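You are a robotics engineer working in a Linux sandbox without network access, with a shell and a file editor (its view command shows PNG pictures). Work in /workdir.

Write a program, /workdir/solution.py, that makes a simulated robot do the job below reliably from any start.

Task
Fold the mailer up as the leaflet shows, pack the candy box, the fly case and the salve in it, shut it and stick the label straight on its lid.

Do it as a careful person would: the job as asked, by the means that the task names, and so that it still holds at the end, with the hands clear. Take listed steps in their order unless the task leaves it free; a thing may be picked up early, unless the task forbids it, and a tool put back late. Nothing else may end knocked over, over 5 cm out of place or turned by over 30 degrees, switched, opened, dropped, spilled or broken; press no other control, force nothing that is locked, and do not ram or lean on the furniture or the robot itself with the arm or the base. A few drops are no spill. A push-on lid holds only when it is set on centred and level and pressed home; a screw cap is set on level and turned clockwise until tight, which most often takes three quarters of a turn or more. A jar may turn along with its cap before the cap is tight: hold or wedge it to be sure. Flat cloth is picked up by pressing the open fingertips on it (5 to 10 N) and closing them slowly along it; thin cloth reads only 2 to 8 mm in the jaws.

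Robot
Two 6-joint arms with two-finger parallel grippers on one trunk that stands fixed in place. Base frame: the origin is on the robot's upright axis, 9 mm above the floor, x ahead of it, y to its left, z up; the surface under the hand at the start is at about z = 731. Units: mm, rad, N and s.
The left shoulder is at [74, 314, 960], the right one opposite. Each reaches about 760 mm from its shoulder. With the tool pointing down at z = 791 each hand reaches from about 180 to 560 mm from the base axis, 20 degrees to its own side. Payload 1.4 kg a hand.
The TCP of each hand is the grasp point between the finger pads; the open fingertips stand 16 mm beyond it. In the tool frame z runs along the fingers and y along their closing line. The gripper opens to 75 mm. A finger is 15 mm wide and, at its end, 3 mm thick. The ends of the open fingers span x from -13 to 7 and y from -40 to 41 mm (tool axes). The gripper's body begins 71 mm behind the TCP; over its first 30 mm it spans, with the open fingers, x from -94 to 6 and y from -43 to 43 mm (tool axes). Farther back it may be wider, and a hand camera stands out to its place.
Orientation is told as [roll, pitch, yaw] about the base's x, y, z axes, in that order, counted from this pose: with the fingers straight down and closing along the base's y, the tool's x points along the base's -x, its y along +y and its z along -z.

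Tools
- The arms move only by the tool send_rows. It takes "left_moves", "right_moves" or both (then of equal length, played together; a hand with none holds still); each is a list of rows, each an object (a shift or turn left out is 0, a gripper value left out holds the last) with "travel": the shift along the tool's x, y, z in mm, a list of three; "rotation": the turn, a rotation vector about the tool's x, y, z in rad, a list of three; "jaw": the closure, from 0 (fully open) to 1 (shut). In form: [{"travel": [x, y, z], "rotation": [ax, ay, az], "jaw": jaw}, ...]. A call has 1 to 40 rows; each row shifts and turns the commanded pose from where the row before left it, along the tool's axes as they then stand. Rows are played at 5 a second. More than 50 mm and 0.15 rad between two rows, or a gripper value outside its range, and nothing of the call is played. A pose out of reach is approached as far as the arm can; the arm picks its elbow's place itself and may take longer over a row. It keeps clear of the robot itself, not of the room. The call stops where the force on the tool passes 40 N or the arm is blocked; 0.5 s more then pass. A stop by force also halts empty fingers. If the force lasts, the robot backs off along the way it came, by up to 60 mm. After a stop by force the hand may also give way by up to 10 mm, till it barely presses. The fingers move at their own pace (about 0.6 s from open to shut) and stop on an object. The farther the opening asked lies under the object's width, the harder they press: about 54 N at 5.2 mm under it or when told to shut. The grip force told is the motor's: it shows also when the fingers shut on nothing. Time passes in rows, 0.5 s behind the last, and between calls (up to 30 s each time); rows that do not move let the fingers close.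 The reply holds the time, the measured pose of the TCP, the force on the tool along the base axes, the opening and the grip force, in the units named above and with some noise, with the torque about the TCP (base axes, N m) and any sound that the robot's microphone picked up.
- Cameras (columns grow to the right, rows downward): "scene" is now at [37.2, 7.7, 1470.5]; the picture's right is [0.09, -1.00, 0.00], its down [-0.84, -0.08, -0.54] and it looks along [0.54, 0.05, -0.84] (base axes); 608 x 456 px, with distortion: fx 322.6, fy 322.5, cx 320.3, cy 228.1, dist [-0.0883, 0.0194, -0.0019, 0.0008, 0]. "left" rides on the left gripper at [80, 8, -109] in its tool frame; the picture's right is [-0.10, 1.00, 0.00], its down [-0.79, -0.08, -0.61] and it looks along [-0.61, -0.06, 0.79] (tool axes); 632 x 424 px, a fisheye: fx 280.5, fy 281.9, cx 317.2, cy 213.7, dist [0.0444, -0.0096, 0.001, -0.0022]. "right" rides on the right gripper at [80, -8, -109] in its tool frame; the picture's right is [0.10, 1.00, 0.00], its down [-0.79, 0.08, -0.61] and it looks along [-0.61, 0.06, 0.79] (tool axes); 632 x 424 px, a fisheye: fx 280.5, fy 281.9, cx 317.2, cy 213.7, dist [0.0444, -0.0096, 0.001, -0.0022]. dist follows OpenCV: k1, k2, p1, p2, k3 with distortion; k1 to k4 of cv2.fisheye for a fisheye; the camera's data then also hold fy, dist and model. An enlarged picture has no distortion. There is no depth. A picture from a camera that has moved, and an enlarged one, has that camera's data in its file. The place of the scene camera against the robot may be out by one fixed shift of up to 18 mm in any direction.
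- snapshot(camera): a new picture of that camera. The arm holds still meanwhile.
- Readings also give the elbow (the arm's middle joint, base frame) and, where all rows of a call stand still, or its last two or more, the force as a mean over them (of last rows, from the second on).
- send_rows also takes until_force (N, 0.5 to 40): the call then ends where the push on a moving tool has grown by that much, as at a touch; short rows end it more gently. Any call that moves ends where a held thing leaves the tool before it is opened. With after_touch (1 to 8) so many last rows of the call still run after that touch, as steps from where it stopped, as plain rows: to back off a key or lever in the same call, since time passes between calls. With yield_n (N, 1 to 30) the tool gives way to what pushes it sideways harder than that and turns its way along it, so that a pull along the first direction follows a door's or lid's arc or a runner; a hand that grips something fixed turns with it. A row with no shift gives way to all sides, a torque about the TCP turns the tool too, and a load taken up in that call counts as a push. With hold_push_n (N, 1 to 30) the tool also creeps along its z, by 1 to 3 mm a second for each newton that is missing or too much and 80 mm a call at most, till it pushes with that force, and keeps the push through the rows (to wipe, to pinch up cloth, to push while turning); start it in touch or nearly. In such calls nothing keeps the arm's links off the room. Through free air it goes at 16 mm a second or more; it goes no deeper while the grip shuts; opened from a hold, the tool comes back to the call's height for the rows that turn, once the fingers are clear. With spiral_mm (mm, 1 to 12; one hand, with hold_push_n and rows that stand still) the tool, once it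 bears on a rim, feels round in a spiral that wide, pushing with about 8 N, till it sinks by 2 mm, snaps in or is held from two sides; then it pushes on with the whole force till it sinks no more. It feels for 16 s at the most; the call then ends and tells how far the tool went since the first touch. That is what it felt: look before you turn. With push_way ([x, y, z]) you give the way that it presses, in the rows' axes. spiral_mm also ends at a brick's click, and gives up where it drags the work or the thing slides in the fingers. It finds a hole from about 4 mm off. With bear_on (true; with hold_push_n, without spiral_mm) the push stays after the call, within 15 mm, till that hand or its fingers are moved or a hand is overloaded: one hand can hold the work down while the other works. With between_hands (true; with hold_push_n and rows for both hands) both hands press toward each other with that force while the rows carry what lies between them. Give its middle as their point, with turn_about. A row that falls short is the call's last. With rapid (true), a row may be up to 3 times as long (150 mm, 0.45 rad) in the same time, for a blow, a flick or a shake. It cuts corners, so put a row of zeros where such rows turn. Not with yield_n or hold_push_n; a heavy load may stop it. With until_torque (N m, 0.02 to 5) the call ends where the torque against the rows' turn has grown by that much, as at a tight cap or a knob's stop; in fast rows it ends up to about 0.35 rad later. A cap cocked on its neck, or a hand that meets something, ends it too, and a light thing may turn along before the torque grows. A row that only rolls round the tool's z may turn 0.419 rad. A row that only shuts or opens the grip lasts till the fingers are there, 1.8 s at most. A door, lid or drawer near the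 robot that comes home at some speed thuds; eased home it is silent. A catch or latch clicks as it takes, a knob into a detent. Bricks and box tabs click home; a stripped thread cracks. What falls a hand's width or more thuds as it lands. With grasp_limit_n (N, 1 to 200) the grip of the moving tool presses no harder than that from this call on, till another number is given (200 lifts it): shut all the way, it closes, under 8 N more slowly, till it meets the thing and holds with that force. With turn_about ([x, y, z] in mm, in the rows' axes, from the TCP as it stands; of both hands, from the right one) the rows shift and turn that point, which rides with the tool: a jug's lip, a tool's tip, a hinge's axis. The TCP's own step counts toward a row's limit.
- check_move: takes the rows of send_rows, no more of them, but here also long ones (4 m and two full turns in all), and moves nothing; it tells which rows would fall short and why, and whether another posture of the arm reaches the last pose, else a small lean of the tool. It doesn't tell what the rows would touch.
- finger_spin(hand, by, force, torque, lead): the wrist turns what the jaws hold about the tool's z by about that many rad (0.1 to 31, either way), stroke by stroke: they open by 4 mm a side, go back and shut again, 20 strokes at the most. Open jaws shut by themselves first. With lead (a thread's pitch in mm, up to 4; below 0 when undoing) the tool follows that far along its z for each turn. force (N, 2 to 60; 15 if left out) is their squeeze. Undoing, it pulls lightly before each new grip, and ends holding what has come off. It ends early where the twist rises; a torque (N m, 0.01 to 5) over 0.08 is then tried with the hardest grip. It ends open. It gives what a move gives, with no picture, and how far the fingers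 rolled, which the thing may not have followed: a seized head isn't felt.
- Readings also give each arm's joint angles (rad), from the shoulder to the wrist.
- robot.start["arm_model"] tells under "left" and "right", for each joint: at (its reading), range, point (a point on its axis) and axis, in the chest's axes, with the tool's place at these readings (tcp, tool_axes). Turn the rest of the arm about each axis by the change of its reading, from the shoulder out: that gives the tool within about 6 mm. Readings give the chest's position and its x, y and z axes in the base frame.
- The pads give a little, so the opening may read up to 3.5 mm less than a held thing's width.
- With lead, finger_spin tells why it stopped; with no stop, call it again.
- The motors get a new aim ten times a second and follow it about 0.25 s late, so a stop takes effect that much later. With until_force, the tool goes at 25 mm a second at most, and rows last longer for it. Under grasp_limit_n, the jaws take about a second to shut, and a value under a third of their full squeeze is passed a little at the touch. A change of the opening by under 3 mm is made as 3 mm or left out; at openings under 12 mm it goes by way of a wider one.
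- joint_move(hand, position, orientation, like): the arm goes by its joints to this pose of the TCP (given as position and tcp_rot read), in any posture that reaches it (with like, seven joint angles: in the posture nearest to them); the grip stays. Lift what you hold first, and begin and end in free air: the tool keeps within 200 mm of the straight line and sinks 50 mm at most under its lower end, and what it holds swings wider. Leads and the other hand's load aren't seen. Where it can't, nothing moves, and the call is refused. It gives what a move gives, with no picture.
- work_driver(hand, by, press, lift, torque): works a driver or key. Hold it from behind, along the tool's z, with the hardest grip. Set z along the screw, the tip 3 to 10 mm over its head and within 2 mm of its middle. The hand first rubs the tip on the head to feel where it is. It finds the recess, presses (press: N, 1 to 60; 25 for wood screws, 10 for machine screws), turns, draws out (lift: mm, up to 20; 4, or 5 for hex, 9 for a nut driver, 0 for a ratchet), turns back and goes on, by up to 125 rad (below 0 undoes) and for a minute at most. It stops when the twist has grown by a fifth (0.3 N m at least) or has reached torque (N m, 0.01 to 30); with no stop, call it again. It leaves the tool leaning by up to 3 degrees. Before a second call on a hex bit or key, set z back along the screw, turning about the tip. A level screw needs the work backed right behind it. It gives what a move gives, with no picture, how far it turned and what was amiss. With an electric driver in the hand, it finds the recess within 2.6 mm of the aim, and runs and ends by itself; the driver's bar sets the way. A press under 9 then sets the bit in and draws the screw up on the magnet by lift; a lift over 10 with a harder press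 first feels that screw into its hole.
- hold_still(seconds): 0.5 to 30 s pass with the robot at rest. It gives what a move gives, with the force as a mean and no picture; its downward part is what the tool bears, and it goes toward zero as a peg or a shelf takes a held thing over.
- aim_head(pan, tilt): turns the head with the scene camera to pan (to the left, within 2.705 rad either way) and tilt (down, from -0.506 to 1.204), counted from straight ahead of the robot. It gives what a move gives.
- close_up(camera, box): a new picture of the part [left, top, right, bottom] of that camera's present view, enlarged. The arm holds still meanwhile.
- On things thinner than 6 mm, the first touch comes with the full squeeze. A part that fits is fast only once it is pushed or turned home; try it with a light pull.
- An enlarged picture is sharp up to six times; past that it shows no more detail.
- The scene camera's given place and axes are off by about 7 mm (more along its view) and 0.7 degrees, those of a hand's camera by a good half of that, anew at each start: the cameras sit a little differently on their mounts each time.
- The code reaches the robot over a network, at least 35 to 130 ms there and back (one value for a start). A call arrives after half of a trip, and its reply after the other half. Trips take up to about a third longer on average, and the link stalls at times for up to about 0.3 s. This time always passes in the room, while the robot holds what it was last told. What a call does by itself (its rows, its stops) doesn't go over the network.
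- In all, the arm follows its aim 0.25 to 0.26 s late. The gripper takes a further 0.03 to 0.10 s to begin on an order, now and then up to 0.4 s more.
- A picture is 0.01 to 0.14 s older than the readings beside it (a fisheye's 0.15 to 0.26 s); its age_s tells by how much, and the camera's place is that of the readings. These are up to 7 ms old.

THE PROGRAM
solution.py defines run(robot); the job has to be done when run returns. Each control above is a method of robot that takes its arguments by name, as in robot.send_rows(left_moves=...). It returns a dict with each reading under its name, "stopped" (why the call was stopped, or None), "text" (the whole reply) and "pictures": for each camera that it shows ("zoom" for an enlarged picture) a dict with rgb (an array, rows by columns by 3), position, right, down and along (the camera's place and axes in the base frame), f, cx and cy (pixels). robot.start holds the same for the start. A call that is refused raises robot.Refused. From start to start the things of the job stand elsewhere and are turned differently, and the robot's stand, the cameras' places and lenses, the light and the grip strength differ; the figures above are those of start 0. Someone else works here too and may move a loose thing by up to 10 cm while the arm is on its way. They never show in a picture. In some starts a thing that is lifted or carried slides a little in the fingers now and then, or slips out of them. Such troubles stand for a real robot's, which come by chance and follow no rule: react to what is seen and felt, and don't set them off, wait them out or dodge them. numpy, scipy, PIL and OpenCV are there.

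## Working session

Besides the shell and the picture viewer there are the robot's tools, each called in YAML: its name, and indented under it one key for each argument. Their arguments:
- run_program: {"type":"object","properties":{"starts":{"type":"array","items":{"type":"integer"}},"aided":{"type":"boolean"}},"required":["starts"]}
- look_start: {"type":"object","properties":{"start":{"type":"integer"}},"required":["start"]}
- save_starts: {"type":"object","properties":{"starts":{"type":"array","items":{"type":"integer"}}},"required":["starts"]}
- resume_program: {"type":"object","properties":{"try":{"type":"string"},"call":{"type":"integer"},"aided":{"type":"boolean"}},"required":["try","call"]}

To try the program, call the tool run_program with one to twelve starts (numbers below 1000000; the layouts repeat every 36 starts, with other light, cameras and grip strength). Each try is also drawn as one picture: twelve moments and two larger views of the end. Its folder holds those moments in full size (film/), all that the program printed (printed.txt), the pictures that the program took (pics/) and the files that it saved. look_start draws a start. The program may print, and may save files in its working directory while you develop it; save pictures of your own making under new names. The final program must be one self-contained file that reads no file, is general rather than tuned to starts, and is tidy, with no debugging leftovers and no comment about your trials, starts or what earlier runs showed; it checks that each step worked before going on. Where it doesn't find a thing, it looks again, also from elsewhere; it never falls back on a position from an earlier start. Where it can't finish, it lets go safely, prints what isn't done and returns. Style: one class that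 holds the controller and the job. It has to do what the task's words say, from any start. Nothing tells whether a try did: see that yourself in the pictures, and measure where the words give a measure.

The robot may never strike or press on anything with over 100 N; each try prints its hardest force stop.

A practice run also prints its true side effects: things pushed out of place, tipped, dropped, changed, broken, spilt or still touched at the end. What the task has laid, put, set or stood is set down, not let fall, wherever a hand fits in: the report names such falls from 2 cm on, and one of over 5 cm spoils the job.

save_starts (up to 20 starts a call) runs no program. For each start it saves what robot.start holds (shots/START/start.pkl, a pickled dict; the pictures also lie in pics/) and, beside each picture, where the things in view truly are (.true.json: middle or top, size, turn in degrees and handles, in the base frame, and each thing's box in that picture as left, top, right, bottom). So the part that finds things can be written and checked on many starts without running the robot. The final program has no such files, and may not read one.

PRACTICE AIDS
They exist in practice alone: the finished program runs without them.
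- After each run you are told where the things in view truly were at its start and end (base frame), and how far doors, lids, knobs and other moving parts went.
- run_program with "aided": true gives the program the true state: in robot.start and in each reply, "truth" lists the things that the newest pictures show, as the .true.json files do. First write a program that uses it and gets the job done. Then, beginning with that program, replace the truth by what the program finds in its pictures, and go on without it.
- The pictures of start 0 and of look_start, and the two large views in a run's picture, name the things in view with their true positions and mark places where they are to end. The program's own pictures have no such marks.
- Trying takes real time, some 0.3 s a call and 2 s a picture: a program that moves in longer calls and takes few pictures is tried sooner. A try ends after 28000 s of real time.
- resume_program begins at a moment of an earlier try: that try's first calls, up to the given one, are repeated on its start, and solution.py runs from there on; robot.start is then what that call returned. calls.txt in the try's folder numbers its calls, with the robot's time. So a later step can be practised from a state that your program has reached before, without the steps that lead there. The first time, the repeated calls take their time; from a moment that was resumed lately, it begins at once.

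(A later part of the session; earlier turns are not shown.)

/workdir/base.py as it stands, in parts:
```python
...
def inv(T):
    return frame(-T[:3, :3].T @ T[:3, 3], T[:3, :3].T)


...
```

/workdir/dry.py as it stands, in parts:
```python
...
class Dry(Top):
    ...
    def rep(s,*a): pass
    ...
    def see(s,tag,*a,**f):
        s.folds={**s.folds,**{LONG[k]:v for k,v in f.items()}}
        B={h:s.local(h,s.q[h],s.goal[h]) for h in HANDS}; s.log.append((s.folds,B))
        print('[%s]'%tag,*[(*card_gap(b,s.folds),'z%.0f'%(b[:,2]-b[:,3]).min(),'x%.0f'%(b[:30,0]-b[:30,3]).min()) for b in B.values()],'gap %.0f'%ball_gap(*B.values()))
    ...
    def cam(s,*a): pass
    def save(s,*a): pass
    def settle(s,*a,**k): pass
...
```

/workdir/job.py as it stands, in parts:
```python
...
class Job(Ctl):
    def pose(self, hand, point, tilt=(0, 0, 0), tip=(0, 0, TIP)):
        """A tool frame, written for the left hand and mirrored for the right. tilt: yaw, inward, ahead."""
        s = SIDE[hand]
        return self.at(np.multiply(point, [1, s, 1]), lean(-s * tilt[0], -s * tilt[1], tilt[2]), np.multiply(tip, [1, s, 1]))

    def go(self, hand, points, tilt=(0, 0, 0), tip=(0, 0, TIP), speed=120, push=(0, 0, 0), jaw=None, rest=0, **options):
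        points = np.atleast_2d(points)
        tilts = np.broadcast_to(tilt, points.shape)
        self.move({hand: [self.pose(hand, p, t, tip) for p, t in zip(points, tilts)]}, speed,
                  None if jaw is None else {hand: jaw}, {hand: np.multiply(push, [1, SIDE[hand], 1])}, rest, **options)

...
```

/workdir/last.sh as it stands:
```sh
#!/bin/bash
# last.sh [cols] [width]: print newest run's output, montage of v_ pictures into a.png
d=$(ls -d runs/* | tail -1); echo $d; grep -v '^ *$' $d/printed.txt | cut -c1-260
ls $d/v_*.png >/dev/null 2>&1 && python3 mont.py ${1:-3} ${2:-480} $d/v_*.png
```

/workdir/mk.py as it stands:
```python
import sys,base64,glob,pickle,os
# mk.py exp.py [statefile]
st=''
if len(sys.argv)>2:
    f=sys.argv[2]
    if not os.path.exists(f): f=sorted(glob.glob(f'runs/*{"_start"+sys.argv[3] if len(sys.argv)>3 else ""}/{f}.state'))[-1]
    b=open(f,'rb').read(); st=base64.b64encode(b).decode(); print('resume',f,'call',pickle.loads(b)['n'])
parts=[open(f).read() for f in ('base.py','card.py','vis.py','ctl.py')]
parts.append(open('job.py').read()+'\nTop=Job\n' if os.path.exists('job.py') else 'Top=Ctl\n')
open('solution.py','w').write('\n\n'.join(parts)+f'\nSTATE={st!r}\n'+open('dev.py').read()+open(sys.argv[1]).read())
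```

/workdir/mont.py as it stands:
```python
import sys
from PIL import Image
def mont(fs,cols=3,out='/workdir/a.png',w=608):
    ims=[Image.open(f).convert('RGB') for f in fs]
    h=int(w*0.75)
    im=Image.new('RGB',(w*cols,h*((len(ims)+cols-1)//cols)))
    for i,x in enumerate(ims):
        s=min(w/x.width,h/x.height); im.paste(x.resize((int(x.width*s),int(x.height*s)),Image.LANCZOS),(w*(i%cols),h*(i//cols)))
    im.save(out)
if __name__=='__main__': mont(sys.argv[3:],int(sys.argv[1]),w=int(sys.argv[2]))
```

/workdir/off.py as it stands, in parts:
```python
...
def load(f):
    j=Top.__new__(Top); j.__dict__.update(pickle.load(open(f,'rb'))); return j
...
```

```bash
cd /workdir && ls runs && for r in 026 027 029 031 034; do echo "#### $r"; sed -n '/^def exp/,$p' runs/${r}_start29/solution.py; done
```

```text
003_start6
004_start6
005_start1
005_start4
005_start9
006_start1
007_start1
008_start1
009_start1
010_start1
011_start1
012_start1
013_start1
014_start1
015_start1
016_start1
017_start1
018_start1
019_start1
020_start1
021_start1
022_start1
023_start1
024_start1
025_start1
026_start29
027_start29
028_start29
029_start29
030_start29
031_start29
032_start29
033_start29
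034_start29
035_start29
036_start29
037_start29
038_start29
039_start0
039_start21
039_start23
039_start6
039_start65
039_start9
040_start29
041_start29
042_start29
043_start29
044_start29
045_start29
046_start29
047_start29
048_start29
049_start29
#### 026
def exp(j):
    L,R='left','right'
    j.find_blank(); j.retrue()
    for h in HANDS: j.calibrate(h)
    j.save('cal')
    j.slide(np.array([440+38.6,0]),-heading(j.box)); print(j.box[:3,3],heading(j.box)); j.see('slid')
    j.save('a')
    j.press(R,0,0,(60,40,5))
    j.go(L,(0,220,120))
    j.lift_edge(L,-25,151.3,62.2); j.see('rel')
    j.fold_flap(L,-25,151.3,62.2,130,hold=3); j.see('fold')
    j.go(L,(-25,190,100)); j.see('rel')
    j.save('b')
#### 027
def exp(j):
    L,R='left','right'
    j.go(R,(0,0,30),(60,40,5))
    j.press(R,-72,0,(80,40,5))
    g=np.array([-15,161,33.])
    j.go(L,[g+(10,5,55),g],[(0,0,0),(0,0,-8)],jaw=60)
    j.go(L,g,(0,0,-8),jaw=0,rest=3); j.rep(L,'pinch'); j.see('pinch')
    an=steps(0,55,8)
    j.sweep(L,lambda a: put(across(-51.5,-a),g),an,[(0,0,a-8) for a in an],force=4,speed=60,rest=15); j.rep(L,'F'); j.rep(R); j.see('F')
    j.go(L,put(across(-51.5,-25),g),(0,0,17),speed=60)
    j.go(R,[(-72,0,4),(-60,0,60)],(80,40,5),speed=60)
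    j.go(L,[g+(0,0,10),g],[(0,0,0),(0,0,-8)],speed=60); j.see('down')
    j.go(L,g,(0,0,-8),jaw=50)
    g=np.array([-20,161,33.])
    j.go(L,g,(0,0,50))
    j.press(R,72,0,(90,40,10))
    j.go(L,g,(0,0,50),jaw=0,rest=3); j.see('pinch')
    an=steps(0,48,8)
    j.sweep(L,lambda a: put(across(51.5,-a),g),an,[(0,0,50-a) for a in an],force=4,speed=60,rest=15); j.rep(L,'B'); j.rep(R); j.see('B')
    j.go(L,put(across(51.5,-22),g),(0,0,28),speed=60)
    j.go(R,[(72,0,4),(40,0,70)],(90,40,10),speed=60)
    j.go(L,[g+(0,0,10),g],[(0,0,43),(0,0,50)],speed=60); j.see('down')
    j.go(L,g,(0,0,50),jaw=60)
    j.go(L,g+(-20,10,70),(0,0,20)); j.see('rel')
    j.save('a')
#### 029
def exp(j):
    L,R='left','right'
    j.go(R,(-115,80,90),(90,30,15))
    H=(25,25,8)
    j.go(L,(10,20,100),H,jaw=0)
    j.press(L,28,0,H); j.see('hold',F=25,B=20,Li=74)
    tilt=(90,25,15); Y=62
    def wall(a):
        o,z=polar(51.5,a,57.5,8); o2,z2=polar(51.5,a,44,5); t=np.clip((a-55)/25,0,1)
        return (1-t)*np.array([-o,Y,max(z-12,9)])+t*np.array([-o2,Y,z2])
    def way(a): return (np.sin(np.radians(max(a,55))),0,np.cos(np.radians(max(a,55))))
    j.go(R,[(-120,Y,30),(-118,Y,9)],tilt)
    j.bend(R,wall,steps(20,80),tilt,way=way); j.see('F80',F=80)
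    j.bend(R,wall,steps(80,150),tilt,way=way,force=5); j.wait(5); j.see('F150',F=150)
    j.go(R,[wall(a) for a in steps(150,60)]+[(-95,Y,100)],tilt); j.see('rel',F=88)
    j.best(L,4,(15,30),(0,15))
    j.save('a')
    j.retrue()
    j.go(L,(25,0,20),H); H=(5,8,26)
    j.press(L,0,20,H)
    def lid(a): return put(across(51.5,a),(228,55,-22))
    def tl(a): return (0,45,np.interp(a,[20,60,140],[32,28,0]))
    j.go(R,[(60,140,150),lid(20)+(0,45,60),lid(17)+(0,45,0),lid(17)],tl(20)); j.see('under')
    an=steps(17,84)
    j.bend(R,lid,an,[tl(a) for a in an],force=1.5,most=4); j.wait(3); j.see('B1',B=80)
    an=steps(84,40)
    j.sweep(R,lid,an,[tl(a) for a in an]); j.see('rel',B=45)
    j.best(L,3,(-15,0,15,30),(0,25,50))
    g=np.array([-15,165,33.])
    j.go(L,[(0,20,10),(-10,50,100)],H)
    j.retrue()
    j.go(L,[g+(-15,15,60),g],(0,15,20),jaw=50)
    j.go(L,g,(0,15,20),jaw=0,rest=3)
    an=steps(40,142)
    j.bend(R,lid,an,[tl(a) for a in an],force=1.5,most=4); j.wait(5); j.see('B2',B=138,lid=8)
    an=steps(142,70)
    j.sweep(R,lid,an,[tl(a) for a in an],speed=120); j.see('rel',B=82)
    j.go(R,lid(70)+(0,90,0),tl(70))
    j.save('b')
#### 031
def exp(j):
    L,R='left','right'
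    def tl(a): return (0,45,np.interp(a,[20,60,140],[32,28,0]))
    def lid(a,x=228,y=55): return put(across(51.5,a),(x,y,-np.interp(a,[20,120],[20,6])))
    j.go(R,lid(68),tl(68))
    an=steps(68,138)
    j.bend(R,lid,an,[tl(a) for a in an],force=1,most=2); j.see('B2',120,F=85,B=132,lid=6,Li=75)
    xs=np.array([190,160,130,112,100]); t2=(0,30,5)
    j.go(R,[lid(134,x,50) for x in xs],t2,speed=50,push=[(0,0,-320/(x-51.5)) for x in xs]); j.rep(R); j.see('slid',120,B=132,lid=0)
    j.bend(R,lambda a: lid(a,100,50),[142,152],t2,force=7,most=14,way=lambda a:(-0.3,0,-1)); j.wait(6); j.see('B3',120,B=145)
    j.go(R,[lid(134,x,50) for x in (100,130,170,228)],t2,speed=80); j.see('back',120,B=130)
    an=steps(134,78)
    j.sweep(R,lid,an,[tl(a) for a in an],speed=120); j.see('rel',120,B=86,lid=0)
    j.go(R,[lid(78)+(0,60,0),(0,110,180)],tl(78))
    j.go(L,(-15,165,33),(0,15,20),jaw=50); j.go(L,(-30,180,100),(0,15,20))
    j.retrue()
    H=(0,14,33)
    j.go(R,(-20,40,110),H)
    j.press(R,15,33,H)
    j.save('a')
    def arc(e,r=37):
        c,s=np.cos(np.radians(e)),np.sin(np.radians(e))
        return np.array([53-r*s+5*c,90+r*c+10*max(s,0),np.interp(e,[20,70],[11,20])])
    def way(e): return (arc(e+1)-arc(e))*(1,1,0)
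    def tb(e): return (120,np.interp(e,[0,90],[35,25]),np.interp(e,[0,90],[27,22]))
    j.go(L,[(20,170,100),(72,160,75),(82,128,11)],tb(0),jaw=0); j.see('behind',130)
    an=[0,20,40,60]
    j.bend(L,arc,an,[tb(e) for e in an],force=1,most=5); j.see('b60',130,Lbe=60)
    an=steps(60,152,24)
    j.bend(L,arc,an,[tb(e) for e in an],force=1.5,most=4); j.wait(4); j.see('b150',130,Lbe=150)
    j.go(L,[(6,75,24),(-2,110,30),(0,125,75)],tb(90)); j.see('rel',130,Lbe=88)
    tf=(90,32,20); arcf=lambda e: arc(e)*(-1,1,1)
    def tf(e): return (90,32,np.interp(e,[50,110],[20,3]))
    j.go(L,[(-90,150,75),(-75,128,11)],tf(0)); j.see('behind',130)
    an=[0,20,40,60]
    j.bend(L,arcf,an,[tf(e) for e in an],force=1,most=5); j.see('f60',130,Lfe=60)
    an=steps(60,152,24)
    j.bend(L,arcf,an,[tf(e) for e in an],force=1.5,most=4); j.wait(4); j.see('f150',130,Lfe=150)
    j.go(L,[(-6,75,24),(0,75,80),(0,135,95)],tf(150)); j.see('rel',130,Lfe=88)
    j.save('b')
#### 034
def exp(j):
    L,R='left','right'
    S=lambda t,**f: (j.rep(L),j.see(t,110,(0,70,40),**f))
    def chain(lo,ab,r,off=0):
        lo,ab=np.radians([lo,ab])
        return np.array([0,93.3+62*np.cos(lo)+r*np.cos(ab)+off*np.sin(ab),62*np.sin(lo)+r*np.sin(ab)-off*np.cos(ab)])
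    g=chain(0,75,38)
    j.go(L,[g+(-20,15,60),g],(0,15,20),jaw=50)
    j.go(L,g,(0,15,20),jaw=0,rest=3)
    an=steps(0,94,20)
    j.bend(L,lambda a: chain(a,min(75+a/3,90),38),an,[(0,max(15-a/3,0),22) for a in an],force=3,most=5); j.wait(4); S('pull',Lo=90,Li=0)
    j.go(L,chain(55,80,38),(0,10,22)); j.go(L,chain(55,80,38),(0,10,22),jaw=30)
    j.go(L,[chain(55,80,80),chain(55,80,80)+(0,50,0)],(0,15,25)); S('rel',Lo=50,Li=30)
    j.save('a')
    j.go(L,chain(50,75,40,14),(0,15,28),(0,-27,16),jaw=54)
    for lo,ga,r,w,ti in [(60,35,38,54,15),(80,45,38,54,15),(92,55,40,54,15),(92,80,43,54,15),(92,100,45,54,15),(92,120,46,48,10),(91,135,46,40,5),(90,150,46,30,0)]:
        j.go(L,chain(lo,lo+ga,r,4),(0,ti,28),(0,-w/2,16),speed=50,jaw=w); S('r%d_%d'%(lo,ga),Lo=lo,Li=ga)
    j.save('b'); j.cam(L,'c')
    j.go(L,(0,89.5,18),(0,0,28),speed=30,jaw=0,rest=8); S('sq'); j.cam(L,'c')
    j.go(L,(0,89.5,18),(0,0,28),jaw=35,rest=3); S('open'); j.cam(L,'c')
    j.save('c')
```

```bash
cd /workdir && for r in 041 042 045 046 047; do echo "#### $r"; sed -n '/^def exp/,$p' runs/${r}_start29/solution.py; grep -v '^ *$' runs/${r}_start29/printed.txt | cut -c1-220; done
```

```text
#### 041
def exp(j):
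    L,R='left','right'
    S=lambda t,**f: (j.rep(L),j.see(t,110,(0,70,40),**f))
    def chain(lo,ab,r,off=0):
        lo,ab=np.radians([lo,ab])
        return np.array([0,93.3+62*np.cos(lo)+r*np.cos(ab)+off*np.sin(ab),62*np.sin(lo)+r*np.sin(ab)-off*np.cos(ab)])
    def lid(a): return put(across(51.5,a),(236,58,-6))
    t=(0,45,24)
    j.go(L,[lid(68)+(-30,100,10),lid(68)+(0,45,0),lid(68)],t,jaw=0); S('behind',F=77,B=77,Lfe=90,Lbe=90,Lo=52,Li=25)
    j.go(L,[lid(80),lid(94)],t,speed=60,push=(-0.7,0,0)); S('B',B=92)
    j.go(L,[lid(78),lid(78)+(0,50,0),(-40,150,170)],t,speed=100); S('rel',B=84)
    t=(90,35,20)
    j.go(L,[(-80,80,100),(-76,72,42)],t); S('front')
    j.go(L,(-53,72,42),t,speed=40,push=(2,0,0)); S('F',F=92)
    j.go(L,[(-72,72,42),(-80,100,130)],t); S('rel',F=84)
    j.go(L,(0,190,130),(0,15,28),jaw=54)
    j.save('a')
    j.go(L,chain(50,75,40,14),(0,15,28),(0,-27,16),jaw=54)
    for lo,ga,r,w,ti in [(60,35,38,54,15),(80,45,38,54,15),(92,55,40,54,15),(92,80,43,54,15),(92,100,45,54,15),(92,120,46,48,10),(91,135,46,40,5),(90,150,46,30,0)]:
        j.go(L,chain(lo,lo+ga,r,4),(0,ti,28),(0,-w/2,16),speed=50,jaw=w)
    S('rolled',Lo=90,Li=120,Lt=30)
    j.save('b')
    j.go(L,(0,89.5,12),(0,0,28),speed=30,jaw=22,push=(0,0,-4),rest=3); S('down')
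    for w in (14,10,0):
        j.go(L,(0,89.5,10),(0,0,28),speed=30,jaw=w,push=(0,0,-4),rest=8); S('sq%d'%w)
    j.cam(L,'c')
    j.go(L,(0,89.5,18),(0,0,28),jaw=35,rest=3); S('open'); j.cam(L,'c')
    j.save('c')
    left tip [124.9  56.3 169.7] goal [126.2  58.  168.8] F [-4.4  1.8  0.1] w 0.0 dq [  0. -15.   6.  17.  -5. -11.]
[behind] t=329 [422.0, 2.0, 734.0] -87.0 0 F=77 B=77 lid=-2 Rfe=-7 Rbe=-10
    left tip [ 68.9  65.  188.3] goal [ 44.6  58.  184.5] F [ 9.4 -0.7 -0.1] w 0.0 dq [-19.  25. -18. -59.  47. -11.]
[B] t=332 [422.0, 2.0, 734.0] -87.0 0 F=77 B=81 lid=10 tuck=12 Rfe=-7 Rbe=-10
    left tip [-39.9 149.7 169.6] goal [-40. 150. 170.] F [ 4.8  0.7 -0.6] w 0.0 dq [ 4. 16. -9. -2.  6.  8.]
[rel] t=335 [422.0, 2.0, 734.0] -87.0 0 F=77 B=84 lid=1 Lbe=87 Li=24 Rfe=-7 Rbe=-10
    left tip [-77.1  72.7  42.1] goal [-76.  72.  42.] F [-0.2  2.1  2.3] w 0.0 dq [ -6. -17. -10.  21. -12.  -5.]
[front] t=340 [422.0, 2.0, 734.0] -87.0 0 F=77 B=84 lid=1 Lfe=90 Lo=51 Lt=3 Li=24 Rfe=-7 Rbe=-10
    left tip [-56.   73.1  39.9] goal [-53.  72.  42.] F [-3.3 -0.2  0.1] w 0.0 dq [ 12.  -8.  20.  28. -13.  20.]
[F] t=341 [423.0, 2.0, 734.0] -87.0 0 F=93 B=84 Lfe=90 Lbe=87 Lo=51 Lt=3 Li=24 Rfe=-7 Rbe=-10
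    left tip [-79.5 100.2 131.7] goal [-80. 100. 130.] F [-0.7 -0.3 -3.1] w 0.0 dq [ 2.  9.  5. -3.  7.  9.]
[rel] t=343 [423.0, 2.0, 734.0] -87.0 0 F=84 B=84 lid=1 Lfe=90 Li=24 Rfe=-7 Rbe=-10
SAVED a call 240
    left tip [ 4.4 79.1 29.5] goal [-0.  81.8 24.2] F [-1.5  2.   2.2] w 29.9 dq [ -2. -21.   2. -13.  -0.   5.]
[rolled] t=357 [423.0, 2.0, 734.0] -87.0 0 F=84 B=84 Lfe=89 Lbe=89 Lo=90 Lt=14 Li=134 Rbe=-10
SAVED b call 250
    left tip [ 7.6 82.1 21.9] goal [-0.  89.5 12. ] F [ 0.7 -0.6  6.9] w 22.3 dq [  7. -50. -23. -33.  16.   8.]
[down] t=360 [423.0, 2.0, 734.0] -87.0 0 F=84 B=84 Lfe=90 Lbe=90 Lo=90 Lt=31 Li=131 Rbe=-10
  ! stopped in row 4 (left hand): the held thing left the tool; the commanded pose is now the measured one
  forces [[0.0, 0.1, -0.6], [0.4, -0.1, 2.3]]
    left tip [ 1.2 85.8  9.2] goal [-0.  89.5 10. ] F [ 0.9 -0.7  3.1] w 15.1 dq [  0. -31. -15. -40.  -5.   3.]
[sq14] t=364 [423.0, 2.0, 734.0] -87.0 0 F=84 B=84 Lfe=90 Lbe=90 Lo=90 Lt=50 Li=123 Rfe=-7 Rbe=-10
  ! stopped in row 3 (left hand): the held thing left the tool; the commanded pose is now the measured one
  forces [[0.0, 0.9, 0.0], [-0.8, -0.8, 2.7]]
  ! stopped in row 3 (left hand): the held thing left the tool; the commanded pose is now the measured one
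  forces [[-0.1, -0.5, -0.3], [0.4, -0.8, 0.7]]
    left tip [ 0.4 86.7  6.3] goal [-0.  89.5 10. ] F [ 0.1 -1.8  2.2] w 10.1 dq [ -3. -25. -11. -48.  -4.   2.]
[sq10] t=371 [424.0, 1.0, 734.0] -87.0 0 F=84 B=84 Lfe=90 Lbe=90 Lo=90 Lt=59 Li=120 Rfe=-7 Rbe=-10
    left tip [ 2.6 85.1  7.7] goal [-0.  89.5 10. ] F [ 1.5 -2.9  4. ] w 8.6 dq [ -2. -25. -10. -50.  -2.  -1.]
[sq0] t=374 [424.0, 1.0, 734.0] -87.0 0 F=84 B=84 Lfe=90 Lbe=90 Lo=90 Lt=60 Li=120 Rfe=-7 Rbe=-10
    left tip [-2.3 93.8 12.1] goal [-0.  89.5 18. ] F [ 0.3  0.1 -2.9] w 35.6 dq [ -0.  24.  18. -19.   5.  -1.]
[open] t=376 [424.0, 1.0, 734.0] -87.0 0 F=84 B=84 Lfe=90 Lbe=90 Lo=90 Lt=51 Li=120 Rfe=-7 Rbe=-10
SAVED c call 265
#### 042
def exp(j):
    L,R='left','right'
    S=lambda t,**f: (j.rep(L),j.see(t,90,(0,150,20),**f))
    j.press(R,0,0,(60,40,5))
    j.go(L,(0,220,120))
    j.lift_edge(L,-25,151.3,62.2)
    j.fold_flap(L,-25,151.3,62.2,85,hold=2); S('fold')
    j.go(L,(-25,200,50)); S('rel')
    j.save('a')
    t=(0,30,0); tip=(0,-3,16)
    j.go(L,[(-10,215,30),(-10,190,14),(-10,178,14)],t,tip); S('under')
    for y,z,f in ((168,14,3),(162,14,5),(159,14,7),(156,15,8),(150,16,8),(140,16,7),(125,16,5),(112,14,3)):
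        j.go(L,(-10,y,z),t,tip,30,(0,-f,0)); S('y%d'%y)
    j.wait(5); S('held')
    j.go(L,[(-10,135,55),(-10,200,80)],t,tip); S('rel')
    j.save('b')
   down left tip [-26.4 220.    0.6] goal [-25.  220.   -0.5] F [-0.1  1.   6.4] w 0.0 dq [ -3. -22.  -3.  12.  -2.  -7.]
   edge left tip [-30.2 217.2  -0.4] goal [-25.  216.5  -0.5] F [-4.6  8.5  2.3] w 0.0 dq [-36. -10.  20.  55. 111. -41.]
   up left tip [-27.3 192.3  48.5] goal [-25.  195.8  47.9] F [-0.7  6.5  2.3] w 0.0 dq [-23.   0.  10.  48.  88. -29.]
[up] t=90 [427.0, 0.0, 734.0] -88.0 0 Lt=17 Li=40
    left tip [-27.7 156.2  54. ] goal [-25.  161.6  50.3] F [-2.3  2.8  1.1] w 0.0 dq [ -7. -19.  20.   9.  29. -14.]
[fold] t=97 [427.0, 0.0, 734.0] -88.0 0 Lo=4 Lt=17 Li=76
    left tip [-26.3 199.9  48.3] goal [-25. 200.  50.] F [ 4.  -2.4 -0.7] w 0.0 dq [ 8. 17. -8. 10. -1.  9.]
[rel] t=99 [427.0, 0.0, 734.0] -88.0 0 Lo=1 Lt=6 Li=40
SAVED a call 69
    left tip [ -8.9 180.9  13.3] goal [-10.  180.6  12.5] F [0.8 1.7 1.9] w 0.0 dq [ -4. -14.  -8.   8.   9.  -8.]
[under] t=101 [427.0, 0.0, 734.0] -88.0 0 Lo=1 Lt=8 Li=49
    left tip [-13.3 164.3  15.7] goal [-10.  170.6  12.5] F [-2.  3.  1.] w 0.0 dq [ -9. -13.  -4.  19.  24. -12.]
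[y168] t=102 [427.0, 0.0, 734.0] -88.0 0 Lo=3 Lt=11 Li=60
    left tip [-13.1 161.2  15.8] goal [-10.  164.6  12.5] F [-1.4  5.3  1.6] w 0.0 dq [-26. -16.   5.  27.  52. -22.]
[y162] t=104 [427.0, 0.0, 734.0] -88.0 0 Lo=2 Lt=14 Li=70
    left tip [-13.2 156.3  16.3] goal [-10.  161.6  12.5] F [-1.   5.6  1.9] w 0.0 dq [-31. -17.   9.  32.  78. -27.]
[y159] t=105 [427.0, 0.0, 734.0] -88.0 0 Lo=2 Lt=17 Li=90
    left tip [-13.8 151.2  17.8] goal [-10.  158.6  13.5] F [-2.1  5.6  1.3] w 0.0 dq [-31.  -4.   6.  42.  89. -30.]
[y156] t=106 [427.0, 0.0, 734.0] -88.0 0 Lo=5 Lt=17 Li=113
    left tip [-12.7 131.2  22.8] goal [-10.  152.6  14.5] F [-0.8  2.7 -0.6] w 0.0 dq [-11.   5.   7.  28.  52. -14.]
[y150] t=107 [427.0, 0.0, 734.0] -88.0 0 Lo=1 Lt=14 Li=134
    left tip [ -8.2 118.4  27. ] goal [-10.  142.6  14.5] F [2.2 2.2 0.3] w 0.0 dq [ -7.  -7.   2.  26.  15. -10.]
[y140] t=108 [427.0, 0.0, 734.0] -88.0 0 Lo=2 Lt=13 Li=138
    left tip [-10.2 108.7  24.3] goal [-10.  127.6  14.5] F [-2.6  2.1  1.7] w 0.0 dq [ -6. -16.   8.  14.  -4. -12.]
[y125] t=110 [427.0, 0.0, 734.0] -88.0 0 Lo=2 Lt=13 Li=146
    left tip [ -9.2 102.9  19.6] goal [-10.  114.6  12.5] F [-2.1  1.7  2.2] w 0.0 dq [ -7. -13.   2.  21.  -8.  -6.]
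[y112] t=111 [427.0, 0.0, 734.0] -88.0 0 Lo=2 Lt=13 Li=153
    left tip [ -9.5 102.7  19.5] goal [-10.  114.6  12.5] F [-2.4  1.6  2.1] w 0.0 dq [ -7. -13.   2.  21.  -8.  -6.]
[held] t=117 [427.0, 0.0, 734.0] -88.0 0 Lo=2 Lt=13 Li=153
    left tip [-11.4 201.8  76.7] goal [-10.  202.6  78.5] F [ 0.  -0.5 -1. ] w 0.0 dq [  4.  18.  12. -13.   2.  10.]
[rel] t=119 [427.0, 0.0, 734.0] -88.0 0 Lt=6 Li=90
SAVED b call 91
#### 045
def exp(j):
    L,R='left','right'
    S=lambda t,**f: (j.rep(L),j.see(t,80,(0,80,40),**f))
    j.go(L,[(10,72,45),(0,70,75),(0,110,110)],(0,15,30),jaw=75,speed=60); S('out')
    j.go(L,(-20,260,150),(0,25,20),jaw=0); S('free')
    j.see('zoom',35,(0,70,60))
    j.save('a')
    j.go(L,(60,190,70),(20,25,45)); j.cam(L,'c')
    r=j.robot.close_up(camera=L,box=[100,60,400,285]); Image.fromarray(r['pictures']['zoom']['rgb']).save('v_999_c.png')
    left tip [ -0.3 112.  109.9] goal [ -0. 110. 110.] F [ 2.5 -1.5 -0.5] w 74.9 dq [  2.  15. -17.   7.  11.   4.]
[out] t=400 [424.0, 2.0, 734.0] -87.0 0 F=84 B=84 Lfe=87 Lo=52 Lt=39 Li=74 Rfe=-7 Rbe=-10
    left tip [-21.4 263.6 149.3] goal [-20. 260. 150.] F [-4.5 -2.6 -0.9] w 0.0 dq [-1. -8.  0.  8. 17. -3.]
[free] t=403 [424.0, 2.0, 734.0] -87.0 0 F=84 B=84 Lfe=87 Lbe=87 Rfe=-7 Rbe=-10
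[zoom] t=403 [424.0, 2.0, 734.0] -87.0 0 F=84 B=84 Lfe=87 Lbe=87 Rfe=-7 Rbe=-10
SAVED a call 291
#### 046
def exp(j):
    L,R='left','right'
    S=lambda t,**f: (j.rep(L),j.see(t,90,(0,80,40),**f))
    j.go(R,(15,33,1.5),(0,20,33),push=(0,0,-15))
    def apex(lo,r=64): return np.array([0,93.3+r*np.cos(np.radians(lo+4)),r*np.sin(np.radians(lo+4))])
    j.go(L,[apex(45,130),apex(52,75)],(90,35,20)); S('above',F=84,B=84,Lo=52,Lt=39,Li=74,Lfe=90,Lbe=90)
    j.go(L,apex(52,63),(90,35,20),speed=30,push=(0,-1,-1.5)); S('on')
    j.go(L,[apex(a,63) for a in (65,78,90)],[(90,i,20) for i in (32,26,20)],speed=30,push=[(0,-2.5,-2),(0,-2.5,-3),(0,-3,-4)]); S('up',Lo=90)
    for f in (10,16,22):
        j.go(L,apex(90,60),(90,15,20),speed=30,push=(0,-5,-f),rest=5); S('p%d'%f)
    j.cam(L,'c')
    j.save('a')
    left tip [ -6.9 137.7  58.1] goal [ -0.  135.2  62.2] F [-2.3  1.6  1.4] w 0.0 dq [ -5. -14.   8.  25. -10. -11.]
[above] t=408 [424.0, 2.0, 734.0] -87.0 0 F=84 B=84 Lfe=87 Lbe=87 Lo=52 Lt=39 Li=74 Rbe=-10
    left tip [ -7.1 132.8  50.9] goal [ -0.  128.5  52.2] F [-3.7  3.5  7.9] w 0.0 dq [-12. -30.  -0.  29.   1. -14.]
[on] t=409 [424.0, 2.0, 734.0] -87.0 0 F=84 B=84 Lfe=87 Lbe=87 Lo=50 Lt=46 Li=73 Rbe=-10
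    left tip [-8.1 90.7 61.5] goal [-0.  88.9 62.8] F [-4.5  5.3  6.4] w 0.0 dq [-15. -33.  -1.  28.  27. -15.]
[up] t=412 [424.0, 2.0, 734.0] -87.0 0 F=84 B=84 Lfe=93 Lo=91 Lt=62 Li=68 Rfe=-7 Rbe=-10
    left tip [-6.6 88.7 61.8] goal [-0.  89.1 59.9] F [-3.6  6.5 12.7] w 0.0 dq [-22. -65. -16.  18.  73. -18.]
[p10] t=414 [424.0, 2.0, 734.0] -87.0 0 F=84 B=84 Lfe=101 Lo=91 Lt=71 Li=65 Rfe=-7 Rbe=-10
    left tip [-5.7 87.5 62.4] goal [-0.  89.1 59.9] F [-3.4  5.4 19.5] w 0.0 dq [-20. -90. -48. -23.  93. -27.]
[p16] t=416 [424.0, 2.0, 734.0] -87.0 0 F=84 B=84 Lfe=100 Lo=91 Lt=74 Li=65 Rfe=-7 Rbe=-10
    left tip [-1.8 84.3 66.9] goal [-0.  89.1 59.9] F [-0.2  3.5 25.2] w 0.0 dq [ -20. -119.  -71.  -68.  109.  -34.]
[p22] t=418 [424.0, 1.0, 734.0] -87.0 0 F=84 B=84 Lfe=100 Lo=91 Lt=74 Li=65 Rfe=-7 Rbe=-10
SAVED a call 305
#### 047
def exp(j):
    L,R='left','right'
    S=lambda t,**f: (j.rep(L),j.see(t,90,(0,80,40),**f))
    j.go(L,(0,89,60),(90,15,20),speed=30,push=(0,-2,-10))
    j.go(R,[(15,40,15),(-10,60,100),(-30,200,120)],(0,22,33))
    for i,f in ((5,12),(-5,12),(-5,20)):
        j.go(L,(0,89,60),(90,i,20),speed=30,push=(0,-2,-f),rest=5); S('p%d'%f)
    j.save('a')
    left tip [-5.6 88.2 61.9] goal [-0. 89. 60.] F [-2.4  3.1 14.3] w 0.0 dq [ -7. -74. -28.  -7.  66. -21.]
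[p12] t=425 [424.0, 1.0, 734.0] -87.0 0 F=84 B=84 Lfe=96 Lbe=96 Lo=91 Lt=84 Li=65
    left tip [-6.5 88.5 61.9] goal [-0. 89. 60.] F [-4.1  3.2 13.5] w 0.0 dq [ -5. -75. -21.  28.  93. -21.]
[p12] t=427 [424.0, 1.0, 734.0] -87.0 0 F=84 B=84 Lfe=95 Lbe=95 Lo=91 Lt=89 Li=65
    left tip [-2.7 84.8 64.6] goal [-0. 89. 60.] F [-0.5  1.1 23.6] w 0.0 dq [  -6. -112.  -52.   16.  154.  -34.]
[p20] t=430 [424.0, 1.0, 734.0] -87.0 0 F=84 B=84 Lfe=95 Lbe=95 Lo=91 Lt=89 Li=65
SAVED a call 313
```

View /workdir/start0/pics/000_scene.png

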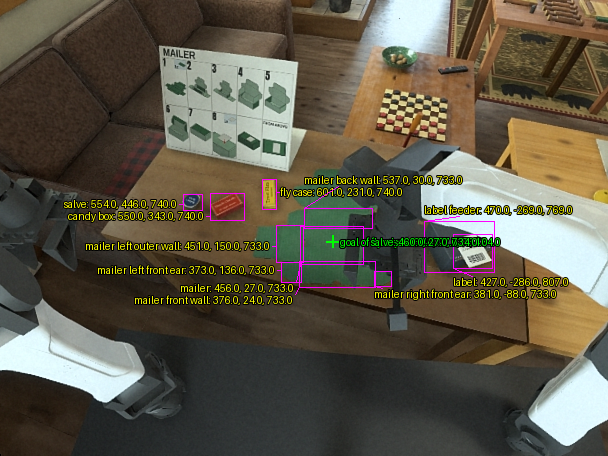

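```bash
cd /workdir && ls runs/047_start29 runs/046_start29 && python3 mont.py 3 480 runs/046_start29/v_*.png runs/047_start29/v_*.png && cat > t2.py <<'E'
exec(open('off.py').read())
j=load('runs/047_start29/a.state')
for t in [(0,0,0),(90,0,0),(-80,0,25)]:
    T=inv(j.box)@j.pose('left',(0,0,0),t); print(t,'\n',T)
print(j.box)
E
python3 t2.py
```

```text
runs/046_start29:
a.state
calls.txt
film
film.png
pics
printed.txt
solution.py
v_294_above.png
v_296_on.png
v_298_up.png
v_300_p10.png
v_302_p16.png
v_304_p22.png
v_305_c.png

runs/047_start29:
a.state
calls.txt
film
film.png
pics
printed.txt
solution.py
v_309_p12.png
v_311_p12.png
v_313_p20.png
(0, 0, 0) 
 [[-1.  0.  0.  0.]
 [-0.  1.  0.  0.]
 [ 0.  0. -1. 16.]
 [ 0.  0.  0.  1.]]
(90, 0, 0) 
 [[-0.  1.  0.  0.]
 [ 1.  0.  0.  0.]
 [ 0.  0. -1. 16.]
 [ 0.  0.  0.  1.]]
(-80, 0, 25) 
 [[-0.16 -0.89  0.42 -6.76]
 [-0.98  0.17  0.    0.  ]
 [-0.07 -0.42 -0.91 14.5 ]
 [ 0.    0.    0.    1.  ]]
[[  1.    -0.05   0.   439.07]
 [  0.05   1.     0.     1.65]
 [  0.     0.     1.   740.86]
 [  0.     0.     0.     1.  ]]
```

View /workdir/a.png

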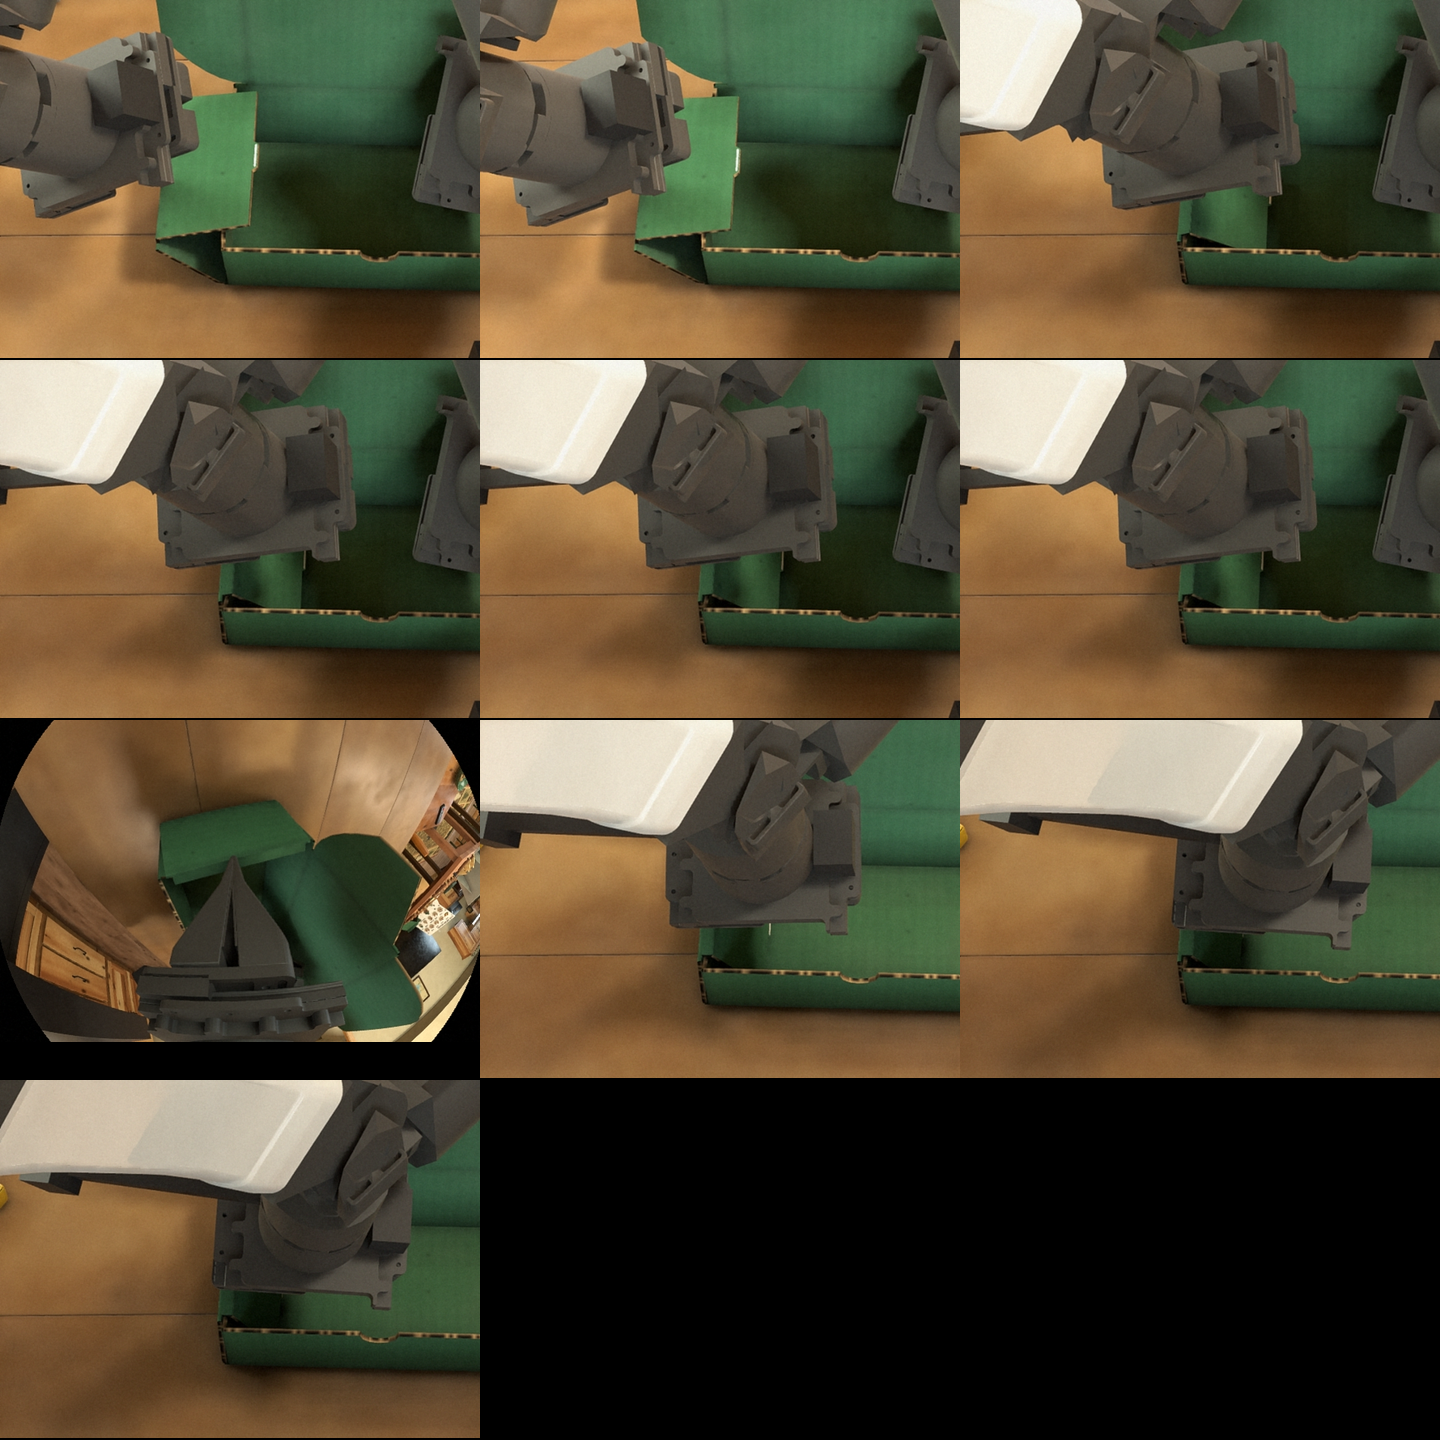

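```bash
cd /workdir && cat > e.py <<'E'
def exp(j):
    L,R='left','right'
    W=60; tip=(-1,W/2+1.5,16)
    S=lambda t,**f: (j.rep(L,'',tip),j.see(t,90,(0,80,40),**f))
    j.go(R,(15,33,1.5),(0,24,33),push=(0,0,-12))
    j.contact={L:np.array(tip),R:np.zeros(3)}
    def apex(lo,r=64): return np.array([34,93.3+r*np.cos(np.radians(lo+4)),r*np.sin(np.radians(lo+4))])
    j.go(L,[apex(45,130),apex(52,75)],(62,38,25),tip,jaw=W); j.settle(L); S('above',F=84,B=84,Lo=52,Lt=39,Li=74,Lfe=90,Lbe=90); j.cam(L,'c')
    j.go(L,apex(52,63),(62,38,25),tip,speed=30,push=(0,-1,-1.5)); S('on')
    j.go(L,[apex(a,63) for a in (65,78,90)],[(62,i,25) for i in (32,26,20)],tip,speed=30,push=[(0,-2.5,-2),(0,-2.5,-3),(0,-3,-5)]); S('up',Lo=90); j.cam(L,'c')
    j.go(R,[(15,40,15),(-10,60,100),(-30,200,120)],(0,24,33))
    for t,f in (((65,8,25),10),((72,-2,25),12),((80,-5,25),13),((86,-5,25),13),((92,-5,25),13)):
        j.go(L,apex(90,60),t,tip,speed=30,push=(0,-2,-f),rest=3); S('p%d'%t[0])
    j.cam(L,'c')
    j.save('a')
    j.go(L,apex(90,60),(75,0,25),tip,speed=30)
    j.go(L,[apex(90,110),(0,200,130)],(70,10,25),tip); S('rel')
    j.save('b')
E
python3 dry.py e.py runs/045_start29/a.state; python3 mk.py e.py runs/045_start29/a.state
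```

```text
[above] (27, 'left top', 11, 'z77', 'x-105') (6, 'right front ear', 21, 'z17', 'x-154') gap 136
[on] (15, 'left inner', 11, 'z67', 'x-106') (6, 'right front ear', 21, 'z17', 'x-154') gap 130
[up] (17, 'left top', 11, 'z79', 'x-106') (6, 'right front ear', 21, 'z17', 'x-154') gap 58
[p65] (10, 'left inner', 11, 'z70', 'x-104') (115, 'right wing', 15, 'z140', 'x-195') gap 179
[p72] (7, 'left inner', 11, 'z62', 'x-96') (115, 'right wing', 15, 'z140', 'x-195') gap 145
[p80] (4, 'left inner', 11, 'z59', 'x-99') (115, 'right wing', 15, 'z140', 'x-195') gap 137
[p86] (3, 'left inner', 11, 'z58', 'x-103') (115, 'right wing', 15, 'z140', 'x-195') gap 139
[p92] (1, 'left inner', 15, 'z57', 'x-108') (115, 'right wing', 15, 'z140', 'x-195') gap 141
[rel] (96, 'left wing', 15, 'z143', 'x-130') (115, 'right wing', 15, 'z140', 'x-195') gap 291
time 23.4
resume runs/045_start29/a.state call 291
```

resume_program:
  try: "045_start29"
  call: 291
  aided: true

```text
start 29: the program ran to its end; ended at 434 s after 28 calls; force stops 0; side effects: none; picture: runs/050_start29/film.png
truly, at the start (base frame, mm): mailer middle [408.0, -18.0, 734.0], turned -73.0 degrees; candy box middle [336.0, 391.0, 741.0], turned 1.0 degrees; mailer inside top [412.0, -16.0, 735.0], turned -73.0 degrees; fly case middle [482.0, 298.0, 741.0], turned -116.0 degrees; salve middle [434.0, 437.0, 741.0], turned -89.0 degrees; label middle [574.0, -238.0, 807.0], turned -118.0 degrees; mailer left inner wall middle [354.0, 161.0, 734.0], turned to -0.0 degrees (shut 90.0, open 0.0); mailer left wall top middle [363.0, 131.0, 734.0], turned to -0.0 degrees (shut 90.0, open 0.0); mailer left outer wall middle [372.0, 100.0, 734.0], turned to -0.0 degrees (shut 90.0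, open 0.0); mailer left front ear middle [300.0, 67.0, 734.0], turned to -0.0 degrees (shut 90.0, open 0.0); mailer left back ear middle [451.0, 113.0, 734.0], turned to 0.0 degrees (shut 90.0, open 0.0); mailer left lid wing middle [531.0, 128.0, 734.0], turned to 0.0 degrees (shut 90.0, open 0.0); mailer right front ear middle [365.0, -148.0, 734.0], turned to -0.0 degrees (shut 90.0, open 0.0); mailer right inner wall middle [462.0, -196.0, 734.0], turned to -0.0 degrees (shut 90.0, open 0.0); mailer right wall top middle [453.0, -166.0, 734.0], turned to -0.0 degrees (shut 90.0, open 0.0); mailer front wall middle [331.0, -41.0, 734.0], turned to 0.0 degrees (shut 90.0, open 0.0)
truly, at the end (base frame, mm): mailer middle [423.0, 20.0, 734.0], turned -87.0 degrees; candy box middle [336.0, 391.0, 741.0], turned 1.0 degrees; mailer inside top [427.0, 20.0, 735.0], turned -87.0 degrees; fly case middle [482.0, 298.0, 741.0], turned -116.0 degrees; salve middle [434.0, 437.0, 741.0], turned -89.0 degrees; label middle [574.0, -238.0, 807.0], turned -118.0 degrees; mailer left wall top middle [416.0, 150.0, 783.0], turned to 34.1 degrees (shut 90.0, open 0.0); mailer left inner wall middle [417.0, 123.0, 795.0], turned to 74.5 degrees (shut 90.0, open 0.0); mailer left lid wing middle [477.0, 127.0, 841.0], turned to -1.4 degrees (shut 90.0, open 0.0); mailer left outer wall middle [417.0, 132.0, 756.0], turned to 51.5 degrees (shut 90.0, open 0.0); mailer left front ear middle [386.0, 108.0, 763.0], turned to 89.5 degrees (shut 90.0, open 0.0); mailer right inner wall middle [434.0, -166.0, 734.0], turned to -0.0 degrees (shut 90.0, open 0.0); mailer left back ear middle [449.0, 113.0, 763.0], turned to 87.0 degrees (shut 90.0, open 0.0); mailer right front ear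 middle [373.0, -95.0, 761.0], turned to -7.1 degrees (shut 90.0, open 0.0); mailer right wall top middle [432.0, -134.0, 734.0], turned to -0.0 degrees (shut 90.0, open 0.0); mailer right lid wing middle [489.0, -79.0, 841.0], turned to -1.4 degrees (shut 90.0, open 0.0)
truly, parts that move: mailer left inner wall turns from 90 (shut) to 0 (open) degrees: -0 at the start, -0 to 91.4 on the way, 74.5 at the end; mailer left wall top turns from 90 (shut) to 0 (open) degrees: -0 at the start, -0 to 47.8 on the way, 34.1 at the end; mailer left outer wall turns from 90 (shut) to 0 (open) degrees: -0 at the start, -0 to 84.9 on the way, 51.5 at the end; mailer left front ear turns from 90 (shut) to 0 (open) degrees: -0 at the start, -0 to 110.2 on the way, 89.5 at the end; mailer left back ear turns from 90 (shut) to 0 (open) degrees: 0 at the start, 0 to 144.4 on the way, 87 at the end; mailer left lid wing turns from 90 (shut) to 0 (open) degrees: 0 at the start, -3.2 to 0.1 on the way, -1.4 at the end; mailer right front ear turns from 90 (shut) to 0 (open) degrees: -0 at the start, -7.1 to -0 on the way, -7.1 at the end; mailer right inner wall turns from 90 (shut) to 0 (open) degrees: -0 at the start, -0 to -0 on the way, -0 at the end
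```

```bash
cd /workdir && ./last.sh 4 400
```

```text
runs/050_start29
    left tip [ 32.8 132.3  63.6] goal [ 34.  135.2  62.2] F [-5.   3.8 11.3] w 59.8 dq [ -3. -43.  -6.  46. -62.  16.]
[above] t=410 [424.0, 2.0, 734.0] -87.0 0 F=85 B=85 Lfe=110 Lbe=107 Lo=62 Lt=48 Li=70 Rbe=-10
    left tip [ 45.1 116.1  67.9] goal [ 34.  128.5  52.2] F [-0.6  0.7  6.9] w 59.8 dq [ -4. -42.  -9. -49. -43.   4.]
[on] t=412 [424.0, 2.0, 734.0] -87.0 0 F=85 B=86 Lfe=108 Lbe=102 Lo=60 Lt=46 Li=72 Rbe=-10
    left tip [38.9 78.8 69.7] goal [34.  88.9 62.8] F [-0.5  3.8  7.1] w 59.4 dq [-17. -43.  -9. -44.  29. -22.]
[up] t=415 [424.0, 2.0, 734.0] -87.0 0 F=84 B=88 Lfe=90 Lbe=134 Lo=77 Lt=37 Li=78 Rbe=-10
    left tip [40.1 68.5 72.4] goal [34.  89.1 59.9] F [-1.5  2.5 14.4] w 59.0 dq [-13. -84. -33. -85.  25.  -0.]
[p65] t=421 [424.0, 1.0, 734.0] -87.0 0 F=84 B=92 lid=-9 Lfe=90 Lbe=144 Lo=82 Lt=29 Li=85
    left tip [42.7 54.8 77.6] goal [34.  89.1 59.9] F [-0.6  0.8 17.1] w 59.0 dq [  -3. -101.  -54.  -71.   51.  -10.]
[p72] t=423 [424.0, 1.0, 734.0] -87.0 0 F=84 B=92 lid=-5 Lfe=90 Lbe=144 Lo=84 Lt=26 Li=88 Lw=-2
    left tip [45.  40.2 81.6] goal [34.  89.1 59.9] F [-0.5 -1.2 19.7] w 59.0 dq [   4. -106.  -63.  -84.   58.  -13.]
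[p80] t=425 [424.0, 1.0, 734.0] -87.0 0 F=84 B=92 lid=-2 Lfe=90 Lbe=142 Lo=84 Lt=24 Li=90 Lw=-3
    left tip [44.2 33.8 82.2] goal [34.  89.1 59.9] F [ 0.4 -4.  17.3] w 59.0 dq [   9.  -86.  -65. -104.   52.   -7.]
[p86] t=427 [424.0, 1.0, 734.0] -87.0 0 F=84 B=92 lid=-2 Lfe=90 Lbe=141 Lo=85 Lt=24 Li=91 Lw=-3
    left tip [42.8 28.  81.5] goal [34.  89.1 59.9] F [ 1.5 -4.5 16.1] w 59.0 dq [  13.  -87.  -62. -124.   32.   -9.]
[p92] t=429 [424.0, 1.0, 734.0] -87.0 0 F=84 B=92 lid=-2 Lfe=90 Lbe=139 Lo=85 Lt=24 Li=91 Lw=-3
SAVED a call 316
    left tip [ -1.7 200.8 129.5] goal [  0. 200. 130.] F [-1.5  0.2 -0.4] w 59.8 dq [  6.  15. -13.   4.  11.   4.]
[rel] t=433 [423.0, 20.0, 734.0] -87.0 0 Lfe=90 Lbe=87 Lo=52 Lt=34 Li=74 Lw=-1 Rfe=-7 Rw=-1
SAVED b call 319
```

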